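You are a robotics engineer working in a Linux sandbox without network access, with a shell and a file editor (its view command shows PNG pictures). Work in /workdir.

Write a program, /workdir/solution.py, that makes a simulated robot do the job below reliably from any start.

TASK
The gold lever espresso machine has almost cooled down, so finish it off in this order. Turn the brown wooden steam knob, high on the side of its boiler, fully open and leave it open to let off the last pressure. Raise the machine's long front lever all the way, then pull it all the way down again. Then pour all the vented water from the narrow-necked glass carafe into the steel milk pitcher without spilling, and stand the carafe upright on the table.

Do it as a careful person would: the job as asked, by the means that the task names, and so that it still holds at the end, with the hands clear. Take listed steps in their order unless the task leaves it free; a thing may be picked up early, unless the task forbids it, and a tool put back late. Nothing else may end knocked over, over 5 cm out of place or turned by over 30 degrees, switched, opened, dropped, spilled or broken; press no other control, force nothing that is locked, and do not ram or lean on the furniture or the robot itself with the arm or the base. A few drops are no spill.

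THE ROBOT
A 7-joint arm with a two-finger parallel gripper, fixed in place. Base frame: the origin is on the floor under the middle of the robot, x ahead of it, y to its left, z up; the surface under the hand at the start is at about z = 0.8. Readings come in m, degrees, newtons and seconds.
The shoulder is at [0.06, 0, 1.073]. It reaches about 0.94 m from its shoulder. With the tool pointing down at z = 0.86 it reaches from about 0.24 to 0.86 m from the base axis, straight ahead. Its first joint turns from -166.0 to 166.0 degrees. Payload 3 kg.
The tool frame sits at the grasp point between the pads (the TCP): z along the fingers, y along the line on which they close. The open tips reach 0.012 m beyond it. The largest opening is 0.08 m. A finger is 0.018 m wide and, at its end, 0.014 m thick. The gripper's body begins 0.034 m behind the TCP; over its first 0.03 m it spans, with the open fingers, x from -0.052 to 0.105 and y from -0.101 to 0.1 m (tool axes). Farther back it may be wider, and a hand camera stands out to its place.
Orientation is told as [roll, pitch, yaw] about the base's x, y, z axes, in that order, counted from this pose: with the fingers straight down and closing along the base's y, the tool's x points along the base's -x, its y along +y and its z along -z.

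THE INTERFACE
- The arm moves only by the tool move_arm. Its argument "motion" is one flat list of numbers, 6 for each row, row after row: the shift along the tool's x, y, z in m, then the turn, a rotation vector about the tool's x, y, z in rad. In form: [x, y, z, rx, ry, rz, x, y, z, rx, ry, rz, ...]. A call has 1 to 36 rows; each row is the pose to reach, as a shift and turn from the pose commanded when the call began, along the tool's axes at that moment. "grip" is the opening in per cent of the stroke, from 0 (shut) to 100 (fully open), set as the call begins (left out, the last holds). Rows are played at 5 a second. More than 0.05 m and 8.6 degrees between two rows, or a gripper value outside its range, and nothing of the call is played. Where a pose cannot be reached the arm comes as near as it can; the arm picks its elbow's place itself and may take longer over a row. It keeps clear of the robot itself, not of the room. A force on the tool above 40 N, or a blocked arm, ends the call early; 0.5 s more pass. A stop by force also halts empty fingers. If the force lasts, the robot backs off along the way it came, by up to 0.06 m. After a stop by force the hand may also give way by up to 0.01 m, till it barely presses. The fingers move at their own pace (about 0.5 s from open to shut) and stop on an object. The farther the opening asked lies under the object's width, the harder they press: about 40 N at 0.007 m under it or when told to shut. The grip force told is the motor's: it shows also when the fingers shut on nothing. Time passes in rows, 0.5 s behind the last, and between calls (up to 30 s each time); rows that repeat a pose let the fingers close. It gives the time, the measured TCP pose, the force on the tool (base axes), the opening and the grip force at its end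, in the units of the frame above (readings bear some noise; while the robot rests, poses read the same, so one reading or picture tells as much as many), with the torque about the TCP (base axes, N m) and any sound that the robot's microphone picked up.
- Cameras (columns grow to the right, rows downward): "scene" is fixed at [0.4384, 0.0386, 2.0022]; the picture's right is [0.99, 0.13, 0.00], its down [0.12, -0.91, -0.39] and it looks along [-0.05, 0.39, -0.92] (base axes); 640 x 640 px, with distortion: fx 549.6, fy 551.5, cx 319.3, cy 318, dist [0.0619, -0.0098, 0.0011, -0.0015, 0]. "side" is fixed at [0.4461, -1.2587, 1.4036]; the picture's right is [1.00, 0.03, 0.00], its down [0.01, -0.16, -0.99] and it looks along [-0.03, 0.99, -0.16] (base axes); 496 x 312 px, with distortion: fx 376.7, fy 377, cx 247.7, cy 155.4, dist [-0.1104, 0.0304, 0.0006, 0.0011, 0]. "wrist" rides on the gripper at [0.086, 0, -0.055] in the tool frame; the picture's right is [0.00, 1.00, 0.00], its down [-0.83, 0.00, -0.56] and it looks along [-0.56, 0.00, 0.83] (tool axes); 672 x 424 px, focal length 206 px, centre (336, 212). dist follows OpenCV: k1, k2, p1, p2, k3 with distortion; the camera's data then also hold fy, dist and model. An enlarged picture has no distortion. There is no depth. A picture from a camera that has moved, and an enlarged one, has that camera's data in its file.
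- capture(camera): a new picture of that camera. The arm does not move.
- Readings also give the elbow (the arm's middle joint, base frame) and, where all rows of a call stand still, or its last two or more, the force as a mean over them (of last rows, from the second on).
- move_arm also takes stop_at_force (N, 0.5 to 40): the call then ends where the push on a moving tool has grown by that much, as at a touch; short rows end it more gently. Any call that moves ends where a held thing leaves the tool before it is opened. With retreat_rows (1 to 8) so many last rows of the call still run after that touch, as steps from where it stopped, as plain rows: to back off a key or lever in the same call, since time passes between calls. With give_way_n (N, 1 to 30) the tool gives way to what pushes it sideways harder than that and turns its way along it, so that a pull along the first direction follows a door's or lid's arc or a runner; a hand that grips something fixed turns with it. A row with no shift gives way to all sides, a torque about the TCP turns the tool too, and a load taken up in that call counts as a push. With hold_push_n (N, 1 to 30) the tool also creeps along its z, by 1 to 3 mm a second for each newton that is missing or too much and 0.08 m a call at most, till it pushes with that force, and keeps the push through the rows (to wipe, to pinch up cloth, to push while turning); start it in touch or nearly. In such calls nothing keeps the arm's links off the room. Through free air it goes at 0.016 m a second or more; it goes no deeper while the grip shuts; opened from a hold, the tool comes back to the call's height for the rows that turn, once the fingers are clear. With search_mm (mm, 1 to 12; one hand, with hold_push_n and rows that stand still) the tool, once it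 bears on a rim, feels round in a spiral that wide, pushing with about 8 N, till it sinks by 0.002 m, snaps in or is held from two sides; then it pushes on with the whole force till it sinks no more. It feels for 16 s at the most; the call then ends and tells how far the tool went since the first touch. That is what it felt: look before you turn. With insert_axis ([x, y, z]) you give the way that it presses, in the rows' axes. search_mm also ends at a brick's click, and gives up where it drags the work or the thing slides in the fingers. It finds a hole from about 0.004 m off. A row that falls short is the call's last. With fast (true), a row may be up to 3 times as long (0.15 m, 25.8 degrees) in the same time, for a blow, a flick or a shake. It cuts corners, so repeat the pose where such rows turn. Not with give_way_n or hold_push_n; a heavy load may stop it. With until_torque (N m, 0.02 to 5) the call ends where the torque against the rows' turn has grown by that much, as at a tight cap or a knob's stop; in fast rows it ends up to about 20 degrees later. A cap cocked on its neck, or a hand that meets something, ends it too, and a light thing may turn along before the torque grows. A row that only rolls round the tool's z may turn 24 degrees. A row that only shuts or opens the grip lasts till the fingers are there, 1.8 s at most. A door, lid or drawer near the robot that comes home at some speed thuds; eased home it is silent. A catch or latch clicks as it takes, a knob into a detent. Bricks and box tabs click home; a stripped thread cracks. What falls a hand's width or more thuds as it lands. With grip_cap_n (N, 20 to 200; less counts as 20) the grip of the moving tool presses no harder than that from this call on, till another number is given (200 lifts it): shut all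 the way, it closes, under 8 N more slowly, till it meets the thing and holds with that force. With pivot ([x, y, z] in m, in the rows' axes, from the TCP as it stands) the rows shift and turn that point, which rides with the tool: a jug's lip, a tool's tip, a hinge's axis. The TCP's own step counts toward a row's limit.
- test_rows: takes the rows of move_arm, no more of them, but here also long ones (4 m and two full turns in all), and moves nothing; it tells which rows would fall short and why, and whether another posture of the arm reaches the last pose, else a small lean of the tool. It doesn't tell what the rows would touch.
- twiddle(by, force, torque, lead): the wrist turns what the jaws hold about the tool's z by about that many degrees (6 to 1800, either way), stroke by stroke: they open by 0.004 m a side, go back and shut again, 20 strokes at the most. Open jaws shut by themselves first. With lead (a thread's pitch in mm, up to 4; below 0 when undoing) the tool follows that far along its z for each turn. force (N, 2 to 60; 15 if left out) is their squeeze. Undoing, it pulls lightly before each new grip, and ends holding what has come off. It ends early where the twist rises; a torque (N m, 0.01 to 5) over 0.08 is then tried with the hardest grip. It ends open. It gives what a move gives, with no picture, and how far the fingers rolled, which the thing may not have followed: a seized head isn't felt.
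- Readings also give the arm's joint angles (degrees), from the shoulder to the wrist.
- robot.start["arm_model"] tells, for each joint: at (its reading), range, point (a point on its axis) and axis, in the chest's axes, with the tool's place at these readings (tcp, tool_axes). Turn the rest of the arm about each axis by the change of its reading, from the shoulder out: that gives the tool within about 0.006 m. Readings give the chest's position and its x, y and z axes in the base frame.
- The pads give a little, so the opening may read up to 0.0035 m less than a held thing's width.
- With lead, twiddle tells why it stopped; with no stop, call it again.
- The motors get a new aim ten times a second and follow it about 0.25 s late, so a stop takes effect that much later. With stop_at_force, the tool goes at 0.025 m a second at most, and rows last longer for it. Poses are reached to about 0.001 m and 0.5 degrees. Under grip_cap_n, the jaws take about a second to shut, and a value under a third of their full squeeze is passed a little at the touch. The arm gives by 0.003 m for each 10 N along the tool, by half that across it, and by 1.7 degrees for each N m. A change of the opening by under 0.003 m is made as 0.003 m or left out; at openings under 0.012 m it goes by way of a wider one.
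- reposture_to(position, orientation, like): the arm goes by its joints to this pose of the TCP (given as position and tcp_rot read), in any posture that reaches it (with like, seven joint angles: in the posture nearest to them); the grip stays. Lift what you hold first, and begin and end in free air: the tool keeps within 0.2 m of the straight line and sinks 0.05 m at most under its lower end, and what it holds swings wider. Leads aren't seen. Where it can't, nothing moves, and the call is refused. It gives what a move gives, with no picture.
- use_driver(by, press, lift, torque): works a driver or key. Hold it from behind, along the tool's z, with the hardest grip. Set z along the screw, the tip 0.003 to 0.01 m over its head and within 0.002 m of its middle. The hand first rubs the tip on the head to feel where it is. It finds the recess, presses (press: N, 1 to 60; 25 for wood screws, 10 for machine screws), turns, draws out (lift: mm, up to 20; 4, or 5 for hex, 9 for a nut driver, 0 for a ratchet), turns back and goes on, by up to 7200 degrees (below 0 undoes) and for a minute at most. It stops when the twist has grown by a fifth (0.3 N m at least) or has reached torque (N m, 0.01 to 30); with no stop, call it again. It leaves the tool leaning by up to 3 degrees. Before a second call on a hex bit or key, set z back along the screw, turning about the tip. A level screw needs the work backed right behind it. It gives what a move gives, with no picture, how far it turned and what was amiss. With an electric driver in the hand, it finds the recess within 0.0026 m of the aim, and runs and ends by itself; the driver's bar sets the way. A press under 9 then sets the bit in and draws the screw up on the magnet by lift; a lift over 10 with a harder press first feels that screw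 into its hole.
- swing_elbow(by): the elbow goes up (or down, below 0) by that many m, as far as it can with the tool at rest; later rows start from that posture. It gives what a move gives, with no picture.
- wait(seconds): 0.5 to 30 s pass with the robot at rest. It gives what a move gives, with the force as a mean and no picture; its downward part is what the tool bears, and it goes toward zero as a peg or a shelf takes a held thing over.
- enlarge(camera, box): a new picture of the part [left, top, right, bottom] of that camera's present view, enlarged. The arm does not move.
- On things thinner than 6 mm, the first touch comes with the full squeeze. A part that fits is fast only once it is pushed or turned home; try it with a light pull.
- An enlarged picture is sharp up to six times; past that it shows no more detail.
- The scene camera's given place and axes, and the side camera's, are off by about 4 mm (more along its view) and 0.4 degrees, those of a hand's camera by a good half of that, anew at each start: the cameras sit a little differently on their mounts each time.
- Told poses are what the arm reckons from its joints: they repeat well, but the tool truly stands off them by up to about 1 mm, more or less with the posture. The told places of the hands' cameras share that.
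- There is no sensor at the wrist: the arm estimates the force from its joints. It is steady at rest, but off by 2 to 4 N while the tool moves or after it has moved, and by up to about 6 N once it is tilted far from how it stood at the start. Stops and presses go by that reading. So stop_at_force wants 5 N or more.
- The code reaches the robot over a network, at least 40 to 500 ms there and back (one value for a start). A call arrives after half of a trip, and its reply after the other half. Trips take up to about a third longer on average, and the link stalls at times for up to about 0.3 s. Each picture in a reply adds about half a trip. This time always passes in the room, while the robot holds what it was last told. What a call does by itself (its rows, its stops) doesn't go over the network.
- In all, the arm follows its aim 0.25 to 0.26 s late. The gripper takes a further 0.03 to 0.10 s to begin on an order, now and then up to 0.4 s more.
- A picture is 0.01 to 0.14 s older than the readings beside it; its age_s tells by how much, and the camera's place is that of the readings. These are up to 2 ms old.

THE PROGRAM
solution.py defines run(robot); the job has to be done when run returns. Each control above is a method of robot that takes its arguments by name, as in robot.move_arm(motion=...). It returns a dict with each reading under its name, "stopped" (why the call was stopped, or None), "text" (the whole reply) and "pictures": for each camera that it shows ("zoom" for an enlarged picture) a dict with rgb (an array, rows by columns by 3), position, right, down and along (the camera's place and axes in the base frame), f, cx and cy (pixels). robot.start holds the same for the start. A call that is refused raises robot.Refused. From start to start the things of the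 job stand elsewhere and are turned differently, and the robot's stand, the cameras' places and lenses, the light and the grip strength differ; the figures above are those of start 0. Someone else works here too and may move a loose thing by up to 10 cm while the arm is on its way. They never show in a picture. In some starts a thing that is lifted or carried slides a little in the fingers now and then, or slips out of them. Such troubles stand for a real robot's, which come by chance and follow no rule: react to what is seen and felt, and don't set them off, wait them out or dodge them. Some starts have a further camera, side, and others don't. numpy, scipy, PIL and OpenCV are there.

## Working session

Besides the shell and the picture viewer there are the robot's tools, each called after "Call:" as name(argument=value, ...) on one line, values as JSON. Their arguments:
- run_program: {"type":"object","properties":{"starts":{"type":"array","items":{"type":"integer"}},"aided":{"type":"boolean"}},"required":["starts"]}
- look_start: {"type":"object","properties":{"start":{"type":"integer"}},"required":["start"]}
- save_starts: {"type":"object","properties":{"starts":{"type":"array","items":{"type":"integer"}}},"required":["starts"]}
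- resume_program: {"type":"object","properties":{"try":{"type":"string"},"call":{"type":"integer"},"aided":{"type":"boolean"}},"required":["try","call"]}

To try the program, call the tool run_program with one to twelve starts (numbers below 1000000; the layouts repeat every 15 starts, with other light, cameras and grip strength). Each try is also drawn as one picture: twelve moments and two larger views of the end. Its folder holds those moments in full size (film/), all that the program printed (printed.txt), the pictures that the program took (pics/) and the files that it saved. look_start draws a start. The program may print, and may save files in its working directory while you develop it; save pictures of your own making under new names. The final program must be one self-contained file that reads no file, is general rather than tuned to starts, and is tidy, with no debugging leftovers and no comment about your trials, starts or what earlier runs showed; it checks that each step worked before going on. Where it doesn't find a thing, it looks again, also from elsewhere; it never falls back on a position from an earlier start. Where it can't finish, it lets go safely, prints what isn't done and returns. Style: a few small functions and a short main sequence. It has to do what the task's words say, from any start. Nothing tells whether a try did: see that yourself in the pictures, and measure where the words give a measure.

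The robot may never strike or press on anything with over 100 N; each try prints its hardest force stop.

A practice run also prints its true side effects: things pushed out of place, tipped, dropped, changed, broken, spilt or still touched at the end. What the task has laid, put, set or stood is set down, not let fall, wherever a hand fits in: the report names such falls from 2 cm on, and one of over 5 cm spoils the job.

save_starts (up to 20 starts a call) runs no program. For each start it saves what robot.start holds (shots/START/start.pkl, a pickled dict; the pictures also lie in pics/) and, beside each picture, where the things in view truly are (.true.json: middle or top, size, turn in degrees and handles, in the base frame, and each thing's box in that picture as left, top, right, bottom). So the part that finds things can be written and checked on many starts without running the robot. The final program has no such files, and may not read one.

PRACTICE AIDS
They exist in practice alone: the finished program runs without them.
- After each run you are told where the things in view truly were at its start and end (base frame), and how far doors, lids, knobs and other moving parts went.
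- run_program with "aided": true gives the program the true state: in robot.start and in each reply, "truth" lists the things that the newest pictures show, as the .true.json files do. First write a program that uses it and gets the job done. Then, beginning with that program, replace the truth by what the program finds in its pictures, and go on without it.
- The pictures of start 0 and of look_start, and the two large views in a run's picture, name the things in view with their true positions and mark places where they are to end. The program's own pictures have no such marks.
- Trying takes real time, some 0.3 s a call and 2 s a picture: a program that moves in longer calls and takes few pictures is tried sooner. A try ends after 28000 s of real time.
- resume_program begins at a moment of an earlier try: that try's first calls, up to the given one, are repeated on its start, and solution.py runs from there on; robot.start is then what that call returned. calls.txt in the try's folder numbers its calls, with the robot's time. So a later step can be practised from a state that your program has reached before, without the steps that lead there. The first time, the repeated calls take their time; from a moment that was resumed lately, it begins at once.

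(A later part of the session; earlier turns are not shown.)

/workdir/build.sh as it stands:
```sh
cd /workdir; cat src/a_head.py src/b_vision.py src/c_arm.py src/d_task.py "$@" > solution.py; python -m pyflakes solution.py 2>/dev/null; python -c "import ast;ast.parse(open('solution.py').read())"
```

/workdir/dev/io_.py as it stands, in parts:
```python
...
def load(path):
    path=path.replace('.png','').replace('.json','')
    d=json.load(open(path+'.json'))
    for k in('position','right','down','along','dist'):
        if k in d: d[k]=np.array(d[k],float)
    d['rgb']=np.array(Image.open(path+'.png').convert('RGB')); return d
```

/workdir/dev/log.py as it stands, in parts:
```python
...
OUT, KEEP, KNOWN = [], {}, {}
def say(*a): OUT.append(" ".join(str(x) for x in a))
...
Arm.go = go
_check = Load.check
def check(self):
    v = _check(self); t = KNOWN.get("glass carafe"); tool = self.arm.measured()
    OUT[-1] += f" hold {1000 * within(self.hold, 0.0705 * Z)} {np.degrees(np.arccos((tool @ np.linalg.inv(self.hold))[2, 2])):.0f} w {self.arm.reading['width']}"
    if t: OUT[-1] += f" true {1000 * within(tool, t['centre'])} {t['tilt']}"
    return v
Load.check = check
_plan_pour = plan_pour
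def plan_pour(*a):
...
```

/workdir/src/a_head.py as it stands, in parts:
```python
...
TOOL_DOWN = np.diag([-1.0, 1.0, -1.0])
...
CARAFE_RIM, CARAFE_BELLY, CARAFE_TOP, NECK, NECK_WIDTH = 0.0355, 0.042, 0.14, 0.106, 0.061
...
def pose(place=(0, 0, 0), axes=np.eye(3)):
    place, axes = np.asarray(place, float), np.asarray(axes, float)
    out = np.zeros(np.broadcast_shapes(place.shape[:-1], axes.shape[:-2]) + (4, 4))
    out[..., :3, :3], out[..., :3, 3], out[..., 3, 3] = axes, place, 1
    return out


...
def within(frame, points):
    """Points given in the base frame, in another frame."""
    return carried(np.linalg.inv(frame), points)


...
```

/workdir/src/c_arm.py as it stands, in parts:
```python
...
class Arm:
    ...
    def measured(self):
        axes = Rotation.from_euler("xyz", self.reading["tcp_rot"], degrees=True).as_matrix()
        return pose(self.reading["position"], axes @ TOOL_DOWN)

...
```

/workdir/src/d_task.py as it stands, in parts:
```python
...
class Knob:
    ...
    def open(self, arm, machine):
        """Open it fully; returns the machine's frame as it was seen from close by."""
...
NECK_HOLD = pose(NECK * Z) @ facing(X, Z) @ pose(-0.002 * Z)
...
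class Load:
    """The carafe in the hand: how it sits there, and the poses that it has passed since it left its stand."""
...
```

View /workdir/dev/a.png

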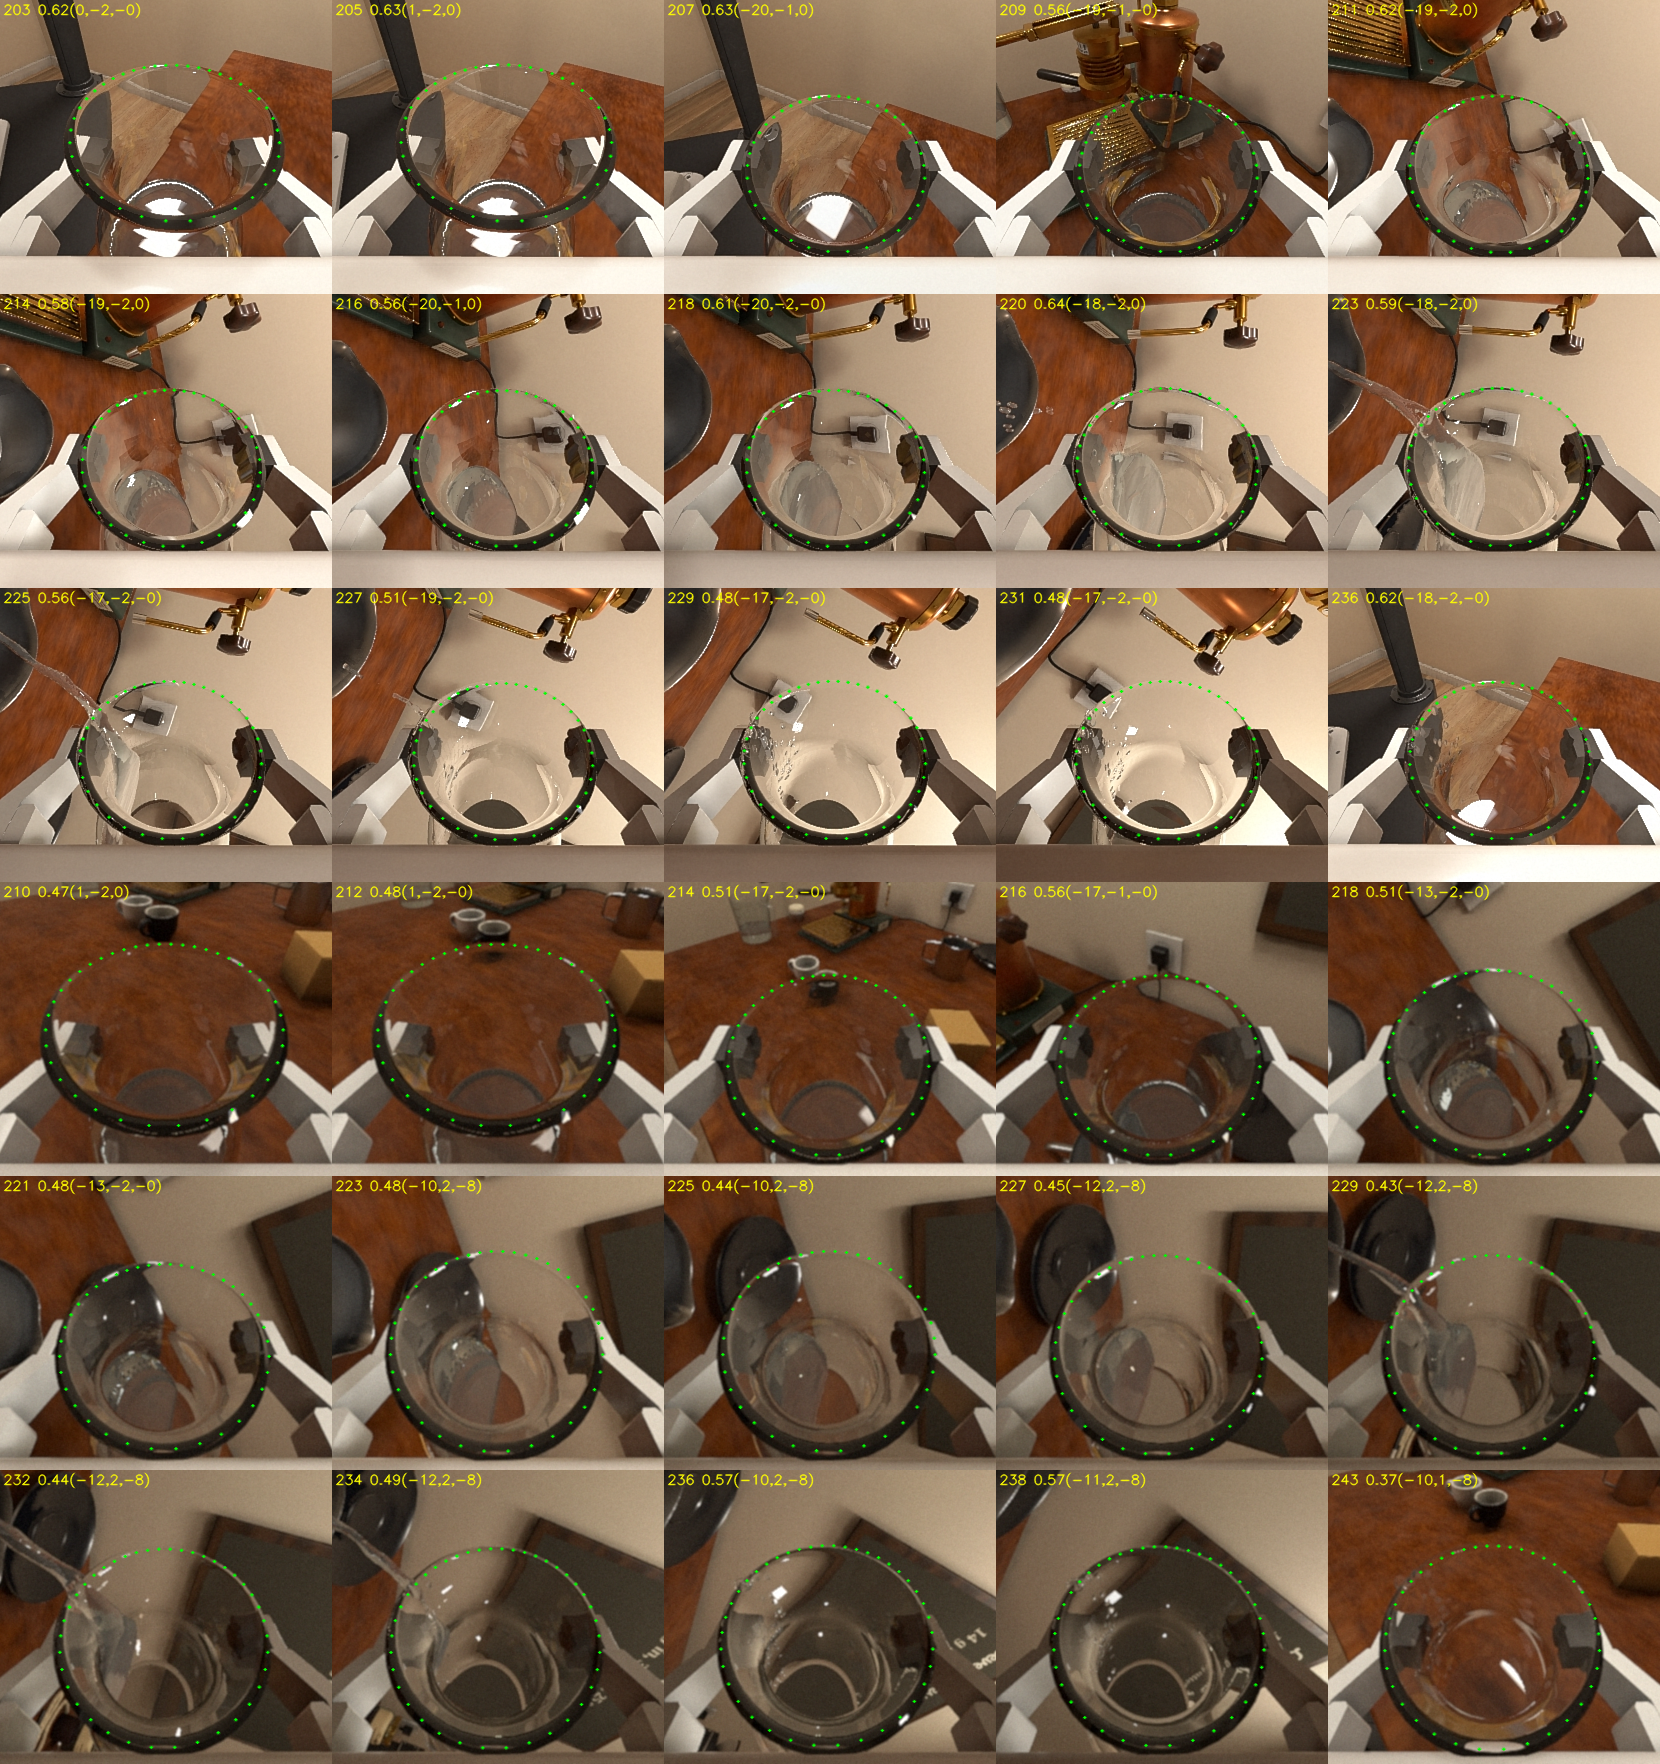

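```bash
cd /workdir; sed -i 's/np.arccos((tool @ np.linalg.inv(self.hold))\[2, 2\])/np.arccos(np.clip((tool @ np.linalg.inv(self.hold))[2, 2], -1, 1))/' dev/log.py; sh build.sh dev/log.py; sed -n 175,226p runs/029_start115/calls.txt | tr '\n' ';'
```

```text
175 252.8 s capture;176 254.5 s move_arm;177 254.6 s capture;178 257.4 s move_arm;179 259.2 s move_arm;180 259.3 s capture;181 260.5 s move_arm;182 260.6 s capture;183 263.5 s move_arm;184 263.6 s capture;185 269.8 s move_arm;186 269.9 s capture;187 272.6 s move_arm;188 272.8 s capture;189 275.9 s move_arm;190 276.0 s capture;191 279.3 s move_arm;192 279.5 s capture;193 283.2 s move_arm;194 283.4 s capture;195 286.4 s move_arm;196 286.5 s capture;197 288.9 s move_arm;198 289.1 s capture;199 291.6 s move_arm;200 291.7 s capture;201 294.3 s move_arm;202 294.4 s capture;203 297.2 s move_arm;204 297.4 s capture;205 300.1 s move_arm;206 300.2 s capture;207 303.1 s wait;208 310.9 s move_arm;209 316.1 s move_arm;210 316.2 s capture;211 318.2 s move_arm;212 319.4 s move_arm;213 320.7 s move_arm;214 321.9 s move_arm;215 323.1 s move_arm;216 324.3 s move_arm;217 327.0 s move_arm;218 328.8 s move_arm;219 330.8 s move_arm;220 332.6 s move_arm;221 334.4 s move_arm;222 336.0 s move_arm;223 337.4 s move_arm;224 338.5 s move_arm;225 338.6 s capture;226 341.8 s move_arm;
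```

Call:
run_program(starts=[114,115], aided=true)

```text
start 114: the program ran to its end; ended at 420 s after 221 calls; force stops 0; side effects: none; picture: runs/030_start114/film.png
truly, at the start (base frame, m): steam knob middle [0.636, 0.707, 1.028], turned to 0.0 degrees (shut 0.0, open 120.0); brew lever middle [0.337, 0.578, 1.048], turned to -0.0 degrees (shut 0.0, open 62.0); glass carafe middle [0.174, 0.269, 0.871], turned -98.0 degrees; milk pitcher middle [0.586, 0.487, 0.847], turned 131.0 degrees; wooden table top [0.812, 0.176, 0.8], turned -45.0 degrees
truly, at the end (base frame, m): steam knob middle [0.636, 0.707, 1.028], turned to 120.0 degrees (shut 0.0, open 120.0); brew lever middle [0.337, 0.577, 1.048], turned to 0.0 degrees (shut 0.0, open 62.0); glass carafe middle [0.172, 0.269, 0.871], turned -95.0 degrees; milk pitcher middle [0.586, 0.487, 0.847], turned 131.0 degrees; wooden table top [0.812, 0.176, 0.8], turned -45.0 degrees; espresso cup middle [0.375, 0.319, 0.828], turned -135.0 degrees; espresso cup middle [0.322, 0.394, 0.828], turned 155.0 degrees
truly, parts that move: steam knob turns from 0 (shut) to 120 (open) degrees: 0 at the start, 0 to 120 on the way, 120 at the end; brew lever turns from 0 (shut) to 62 (open) degrees: -0 at the start, -0 to 62 on the way, 0 at the end; piston rod slides from 0 (shut) to 36 (open) mm: -0 at the start, -0 to 33.5 on the way, 0 at the end; gauge needle turns from 0 (shut) to 270 (open) degrees: 7.5 at the start, 7.5 to 7.5 on the way, 7.5 at the end; steam wand turns from 0 (shut) to 55 (open) degrees: -0 at the start, -0 to -0 on the way, -0 at the end; boiler switch turns from 0 (shut) to 50 (open) degrees: -0 at the start, -0 to -0 on the way, -0 at the end;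 dial turns from 0 (shut) to 355 (open) degrees: 0 at the start, 0 to 0 on the way, 0 at the end; basket box lid turns from 0 (shut) to 150 (open) degrees: -0 at the start, -0 to -0 on the way, -0 at the end

start 115: the program ran to its end; ended at 347 s after 232 calls; force stops 0; side effects: none; picture: runs/030_start115/film.png
truly, at the start (base frame, m): steam knob middle [0.707, -0.636, 1.028], turned to 0.0 degrees (shut 0.0, open 120.0); brew lever middle [0.578, -0.337, 1.048], turned to -0.0 degrees (shut 0.0, open 62.0); glass carafe middle [0.056, -0.424, 0.871], turned 124.0 degrees; milk pitcher middle [0.469, -0.725, 0.847], turned -112.0 degrees; wooden table top [0.176, -0.812, 0.8], turned -135.0 degrees
truly, at the end (base frame, m): steam knob middle [0.707, -0.636, 1.028], turned to 120.0 degrees (shut 0.0, open 120.0); brew lever middle [0.577, -0.337, 1.048], turned to -0.0 degrees (shut 0.0, open 62.0); glass carafe middle [0.059, -0.423, 0.871], turned 127.0 degrees; milk pitcher middle [0.469, -0.725, 0.847], turned -112.0 degrees; wooden table top [0.176, -0.812, 0.8], turned -135.0 degrees
truly, parts that move: steam knob turns from 0 (shut) to 120 (open) degrees: 0 at the start, 0 to 120 on the way, 120 at the end; brew lever turns from 0 (shut) to 62 (open) degrees: -0 at the start, -0 to 62 on the way, -0 at the end; piston rod slides from 0 (shut) to 36 (open) mm: -0 at the start, -0 to 33.5 on the way, -0 at the end; gauge needle turns from 0 (shut) to 270 (open) degrees: 7.5 at the start, 7.5 to 7.5 on the way, 7.5 at the end; steam wand turns from 0 (shut) to 55 (open) degrees: -0 at the start, -0 to -0 on the way, -0 at the end; boiler switch turns from 0 (shut) to 50 (open) degrees: -0 at the start, -0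 to -0 on the way, -0 at the end; dial turns from 0 (shut) to 355 (open) degrees: 0 at the start, 0 to 0 on the way, 0 at the end; basket box lid turns from 0 (shut) to 150 (open) degrees: -0 at the start, -0 to -0 on the way, -0 at the end
```

```bash
cd /workdir; for r in runs/030_*; do echo $r; grep -E "hold|^feel|carafe z|TROUBLE|STOP|plan" $r/log.txt | tail -18 | cut -c1-150; done; python - <<'EOF'
import pickle
for s in (114,115):
    K=pickle.load(open(f'/workdir/runs/030_start{s}/keep.pkl','rb'))
    print(s,[(c[0],c[1][2] if c[1][1]=='go' else c[1][1],c[3],c[4]) for c in K['calls'] if 'pour' in c[1] or 'move' in c[1] or 'put_back' in c[1] or 'empty_carafe' in c[1]][2:])
EOF
```

```text
runs/030_start114
plan (np.int64(6), np.int64(-60), 75)
fit <genexpr> shape wrist 0.65  hold [-34.3   1.    0.6] 0 w 0.0614 true [-34.7  -0.3   0.6] 0
fit <genexpr> shape wrist 0.64  hold [-33.8   1.1   1.2] 0 w 0.0614 true [-34.6   0.3   1.2] 0
fit <genexpr> shape wrist 0.65  hold [-34.5   1.5   0.3] 0 w 0.0614 true [-35.1   0.6   0.6] 0
plan (np.int64(0), np.int64(-60), 75)
fit <genexpr> shape wrist 0.63  hold [-33.6   1.3   0.2] 0 w 0.0612 true [-34.8  -0.4   0.7] 1
fit <genexpr> shape wrist 0.58  hold [-34.1   1.7   0.1] 50 w 0.0612 true [-35.1   0.4   0.5] 50
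fit <genexpr> shape wrist 0.59  hold [-34.9   1.9  -0.3] 58 w 0.0612 true [-35.   -0.7   0.6] 58
fit <genexpr> shape wrist 0.59  hold [-34.7   1.9   0.3] 66 w 0.0612 true [-34.7  -0.5   0.7] 65
fit <genexpr> shape wrist 0.62  hold [-34.7   1.4   0.3] 74 w 0.0612 true [-34.6  -0.6   0.9] 74
fit <genexpr> shape wrist 0.63  hold [-35.    1.6  -0.1] 82 w 0.0612 true [-35.2   0.1   1.1] 81
fit <genexpr> shape wrist 0.57  hold [-35.2   1.6  -0. ] 90 w 0.0612 true [-34.9  -1.    0.9] 90
fit <genexpr> shape wrist 0.55  hold [-35.    1.4  -0.2] 98 w 0.061 true [-34.9  -0.    0.8] 97
fit <genexpr> shape wrist 0.51  hold [-35.    1.7  -0.4] 107 w 0.061 true [-34.5  -0.7   0.6] 106
fit <genexpr> shape wrist 0.53  hold [-34.5   1.7   0.5] 116 w 0.061 true [-34.2   0.1   1.9] 116
fit <genexpr> shape wrist 0.54  hold [-35.    1.7  -0.1] 125 w 0.061 true [-34.2  -0.2   1.4] 124
feel True [0.  1.9 1.8 6.  7.9]
   lever 0.0 carafe z [0.8, 0.941]
runs/030_start115
plan (np.int64(1), np.int64(-30), 62)
fit <genexpr> shape wrist 0.48  hold [-34.2   0.5  -0.4] 0 w 0.0613 true [-35.    0.5   0.5] 0
fit <genexpr> shape wrist 0.48  hold [-34.3   1.   -0.9] 0 w 0.0613 true [-35.5  -0.1   0.4] 0
fit <genexpr> shape wrist 0.51  hold [-34.6   0.5  -1. ] 0 w 0.0613 true [-35.    0.1   0.1] 0
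plan (np.int64(0), np.int64(-30), 62)
fit <genexpr> shape wrist 0.54  hold [-34.5   0.7  -1. ] 0 w 0.0613 true [-35.5   0.2  -0. ] 0
fit <genexpr> shape wrist 0.57  hold [-35.2   0.6  -0.7] 50 w 0.0613 true [-35.4   0.1   0.2] 50
fit <genexpr> shape wrist 0.53  hold [-35.7   1.   -0.4] 58 w 0.0613 true [-35.4   0.5   0.7] 58
fit <genexpr> shape wrist 0.54  hold [-35.2   0.8  -0.5] 66 w 0.0613 true [-36.    0.1   0.5] 66
fit <genexpr> shape wrist 0.53  hold [-35.4   1.   -0.6] 74 w 0.0613 true [-35.7   0.2   0.3] 74
fit <genexpr> shape wrist 0.51  hold [-35.4   0.5  -0.6] 82 w 0.0613 true [-35.9   0.4   0.5] 82
fit <genexpr> shape wrist 0.46  hold [-36.3  -0.2  -0.3] 90 w 0.0613 true [-35.4   0.5   0.7] 90
fit <genexpr> shape wrist 0.51  hold [-35.7   0.4  -0.3] 98 w 0.0612 true [-35.3  -0.4   0.8] 98
fit <genexpr> shape wrist 0.48  hold [-35.3   0.4  -0.8] 107 w 0.0612 true [-35.2  -0.4   0.3] 107
fit <genexpr> shape wrist 0.52  hold [-35.1   0.3  -0.2] 116 w 0.0612 true [-35.4   0.8   1.2] 116
fit <genexpr> shape wrist 0.52  hold [-35.8   0.6  -0.3] 125 w 0.0612 true [-36.3  -0.2   1.2] 125
feel True [-3.7 -3.5 -3.5 -3.6 -3.6  1.4  5.3]
   lever -0.0 carafe z [0.8, 0.941]
114 [(168, 'go', 0.0799, 0.1), (170, 'go', 0.0799, 0.1), (172, 'go', 0.0799, 0.0), (173, 'grip', 0.0614, 30.1), (175, 'go', 0.0614, 30.0), (177, 'go', 0.0614, 30.2), (179, 'go', 0.0612, 30.0), (181, 'go', 0.0612, 29.9), (183, 'go', 0.0612, 30.2), (185, 'go', 0.0612, 29.4), (187, 'go', 0.0612, 30.8), (189, 'go', 0.0612, 30.3), (191, 'go', 0.0612, 30.4), (193, 'go', 0.061, 29.3), (195, 'go', 0.061, 30.1), (197, 'go', 0.061, 29.9), (199, 'go', 0.061, 29.7), (201, 'empty_carafe', 0.061, 28.8), (202, 'go', 0.0594, 29.8), (203, 'go', 0.0594, 30.1), (205, 'go', 0.0594, 30.4), (206, 'feel', 0.0594, 29.7), (207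, 'feel', 0.0594, 29.8), (208, 'feel', 0.0594, 29.9), (209, 'feel', 0.0594, 29.8), (210, 'feel', 0.0594, 29.5), (212, 'grip', 0.0625, 0.2), (213, 'grip', 0.0673, 0.1), (214, 'grip', 0.0715, 0.0), (215, 'grip', 0.0754, 0.1), (216, 'grip', 0.0799, 0.0), (217, 'grip', 0.0799, 0.1), (218, 'back_off', 0.0799, 0.1), (219, 'go', 0.0799, 0.1)]
115 [(177, 'go', 0.08, 0.0), (179, 'go', 0.08, 0.0), (181, 'go', 0.08, 0.0), (182, 'grip', 0.0613, 37.9), (184, 'go', 0.0613, 38.5), (186, 'go', 0.0613, 38.4), (188, 'go', 0.0613, 37.8), (190, 'go', 0.0613, 38.3), (192, 'go', 0.0613, 37.9), (194, 'go', 0.0613, 37.8), (196, 'go', 0.0613, 38.0), (198, 'go', 0.0613, 37.9), (200, 'go', 0.0613, 37.5), (202, 'go', 0.0612, 37.1), (204, 'go', 0.0612, 37.2), (206, 'go', 0.0612, 37.3), (208, 'go', 0.0612, 37.4), (210, 'empty_carafe', 0.0612, 37.7), (211, 'go', 0.0612, 37.5), (212, 'go', 0.059, 37.1), (214, 'go', 0.059, 37.4), (215, 'feel', 0.059, 38.0), (216, 'feel', 0.059, 37.0), (217, 'feel', 0.059, 37.5), (218, 'feel', 0.059, 37.3), (219, 'feel', 0.059, 37.0), (220, 'feel', 0.059, 37.2), (221, 'feel', 0.059, 37.6), (223, 'grip', 0.062, 0.0), (224, 'grip', 0.067, 0.2), (225, 'grip', 0.071, 0.0), (226, 'grip', 0.076, 0.0), (227, 'grip', 0.08, 0.0), (228, 'grip', 0.08, 0.0), (229, 'back_off', 0.08, 0.0), (230, 'go', 0.08, 0.0)]
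```

```bash
cd /workdir; cat > dev/peek.py <<'EOF'


def run(robot):
    np.set_printoptions(precision=1, suppress=True, linewidth=200)
    r = robot.wait(seconds=0.5)
    tool = pose(r["position"], Rotation.from_euler("xyz", r["tcp_rot"], degrees=True).as_matrix() @ TOOL_DOWN)
    c = robot.capture(camera="wrist")
    print(r["width"], r["finger_force"], "arm_model" in robot.start, r["ft_force"], r["moment"])
    for t in c["truth"]:
        if "carafe" in t["name"]: print(t, 1000 * within(tool, t["centre"]), "tool tilt", np.degrees(np.arccos(tool[2, 0])), np.degrees(np.arcsin(tool[2, 2])))
EOF
sh build.sh dev/peek.py
```

```text
(no output)
```

Call:
resume_program(try="029_start115", call=209, aided=true)

```text
start 115: the program ran to its end; ended at 317 s after 2 calls; force stops 0; side effects: carafe is still touched; picture: runs/031_start115/film.png
truly, at the start (base frame, m): steam knob middle [0.707, -0.636, 1.028], turned to 0.0 degrees (shut 0.0, open 120.0); brew lever middle [0.578, -0.337, 1.048], turned to -0.0 degrees (shut 0.0, open 62.0); glass carafe middle [0.056, -0.424, 0.871], turned 124.0 degrees; milk pitcher middle [0.469, -0.725, 0.847], turned -112.0 degrees; wooden table top [0.176, -0.812, 0.8], turned -135.0 degrees
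truly, at the end (base frame, m): steam knob middle [0.707, -0.636, 1.028], turned to 120.0 degrees (shut 0.0, open 120.0); brew lever middle [0.577, -0.337, 1.048], turned to -0.0 degrees (shut 0.0, open 62.0); glass carafe middle [0.058, -0.42, 0.903], turned 129.0 degrees; milk pitcher middle [0.469, -0.725, 0.847], turned -112.0 degrees; wooden table top [0.176, -0.812, 0.8], turned -135.0 degrees; basket box lid middle [0.225, -0.633, 0.864], turned to -0.0 degrees (shut 0.0, open 150.0); basket box middle [0.229, -0.634, 0.832], turned 87.0 degrees; espresso cup middle [0.354, -0.411, 0.828], turned 135.0 degrees; espresso cup middle [0.429, -0.358, 0.828], turned 65.0 degrees; bubble wrap middle [0.159, -0.822, 0.803], its own corners [[0.193, -0.719, 0.809], [0.056, -0.859, 0.809], [0.129, -0.936, 0.803], [0.264, -0.789, 0.803]], 100% lying open; coffee tamper middle [0.148, -0.843, 0.845], turned -115.0 degrees; tamper cap middle [0.148, -0.843, 0.818], turned -115.0 degrees
truly, parts that move: steam knob turns from 0 (shut) to 120 (open) degrees: 0 at the start, 0 to 120 on the way, 120 at the end; brew lever turns from 0 (shut) to 62 (open) degrees: -0 at the start, -0 to 62 on the way, -0 at the end; piston rod slides from 0 (shut) to 36 (open) mm: -0 at the start, -0 to 33.5 on the way, -0 at the end; steam wand turns from 0 (shut) to 55 (open) degrees: -0 at the start, -0 to -0 on the way, -0 at the end; dial turns from 0 (shut) to 355 (open) degrees: 0 at the start, 0 to 0 on the way, 0 at the end; basket box lid turns from 0 (shut) to 150 (open) degrees: -0 at the start, -0 to -0 on the way, -0 at the end
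0.0594 37.9 True [-0.3, -2.0, -2.4] [-0.12, 0.06, 0.2]
{'name': 'glass carafe', 'centre': [0.058, -0.42, 0.903], 'size': [0.083, 0.083, 0.141], 'yaw': 129.0, 'tilt': 3, 'foot_top_z': [0.829, 0.976]} [-44.9  -3.3  10. ] tool tilt 8.200000000000076 -8.198478439634764
```

```bash
cd /workdir; python - <<'EOF'
p='dev/log.py'; s=open(p).read()
old=s[s.index('_check = Load.check'):s.index('_plan_pour = plan_pour')]
new='''_follow = Load.follow
def follow(self, view):
    ok = _follow(self, view); t = KNOWN.get("glass carafe"); tool = self.arm.measured()
    rot = np.degrees(Rotation.from_matrix((np.linalg.inv(NECK_HOLD) @ self.hold)[:3, :3]).as_rotvec()[1])
    d = 1000 * (within(self.hold, NECK * Z) - within(NECK_HOLD, NECK * Z)); sc = [OUT.pop().split()[4] for _ in range(2)]
    say(f"hold {ok} {sc[1]} {sc[0]} slide {d} swing {rot:.0f} tilt {np.degrees(np.arccos(np.clip((tool @ np.linalg.inv(self.hold))[2, 2], -1, 1))):.0f} w {self.arm.reading['width']} f {self.arm.reading['finger_force']}")
    if t: OUT[-1] += f" centre {1000 * within(self.hold, 0.0705 * Z)} true {1000 * within(tool, t['centre'])} {t['tilt']}"
    KEEP.setdefault("holds", []).append((d, rot, float(max(sc))))
    return ok
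Load.follow = follow
'''
s=s.replace(old,new); open(p,'w').write(s)
EOF
sh build.sh dev/log.py
cat > dev/holds.py <<'EOF'
import sys,glob,pickle,os
for r in sorted(glob.glob('/workdir/runs/'+sys.argv[1])):
    K=pickle.load(open(r+'/keep.pkl','rb')); L=open(r+'/log.txt').read().split('\n')
    print(os.path.basename(r),' '.join(f"{d[0]:.0f}"+(f"/{a:.0f}°" if abs(a)>1 else '') for d,a,s in K.get('holds',[])),'| min score',min([s for d,a,s in K.get('holds',[])]+[9]),[l for l in L if l.startswith(('TROUBLE','STOP','SHORT'))])
EOF
```

```text
(no output)
```

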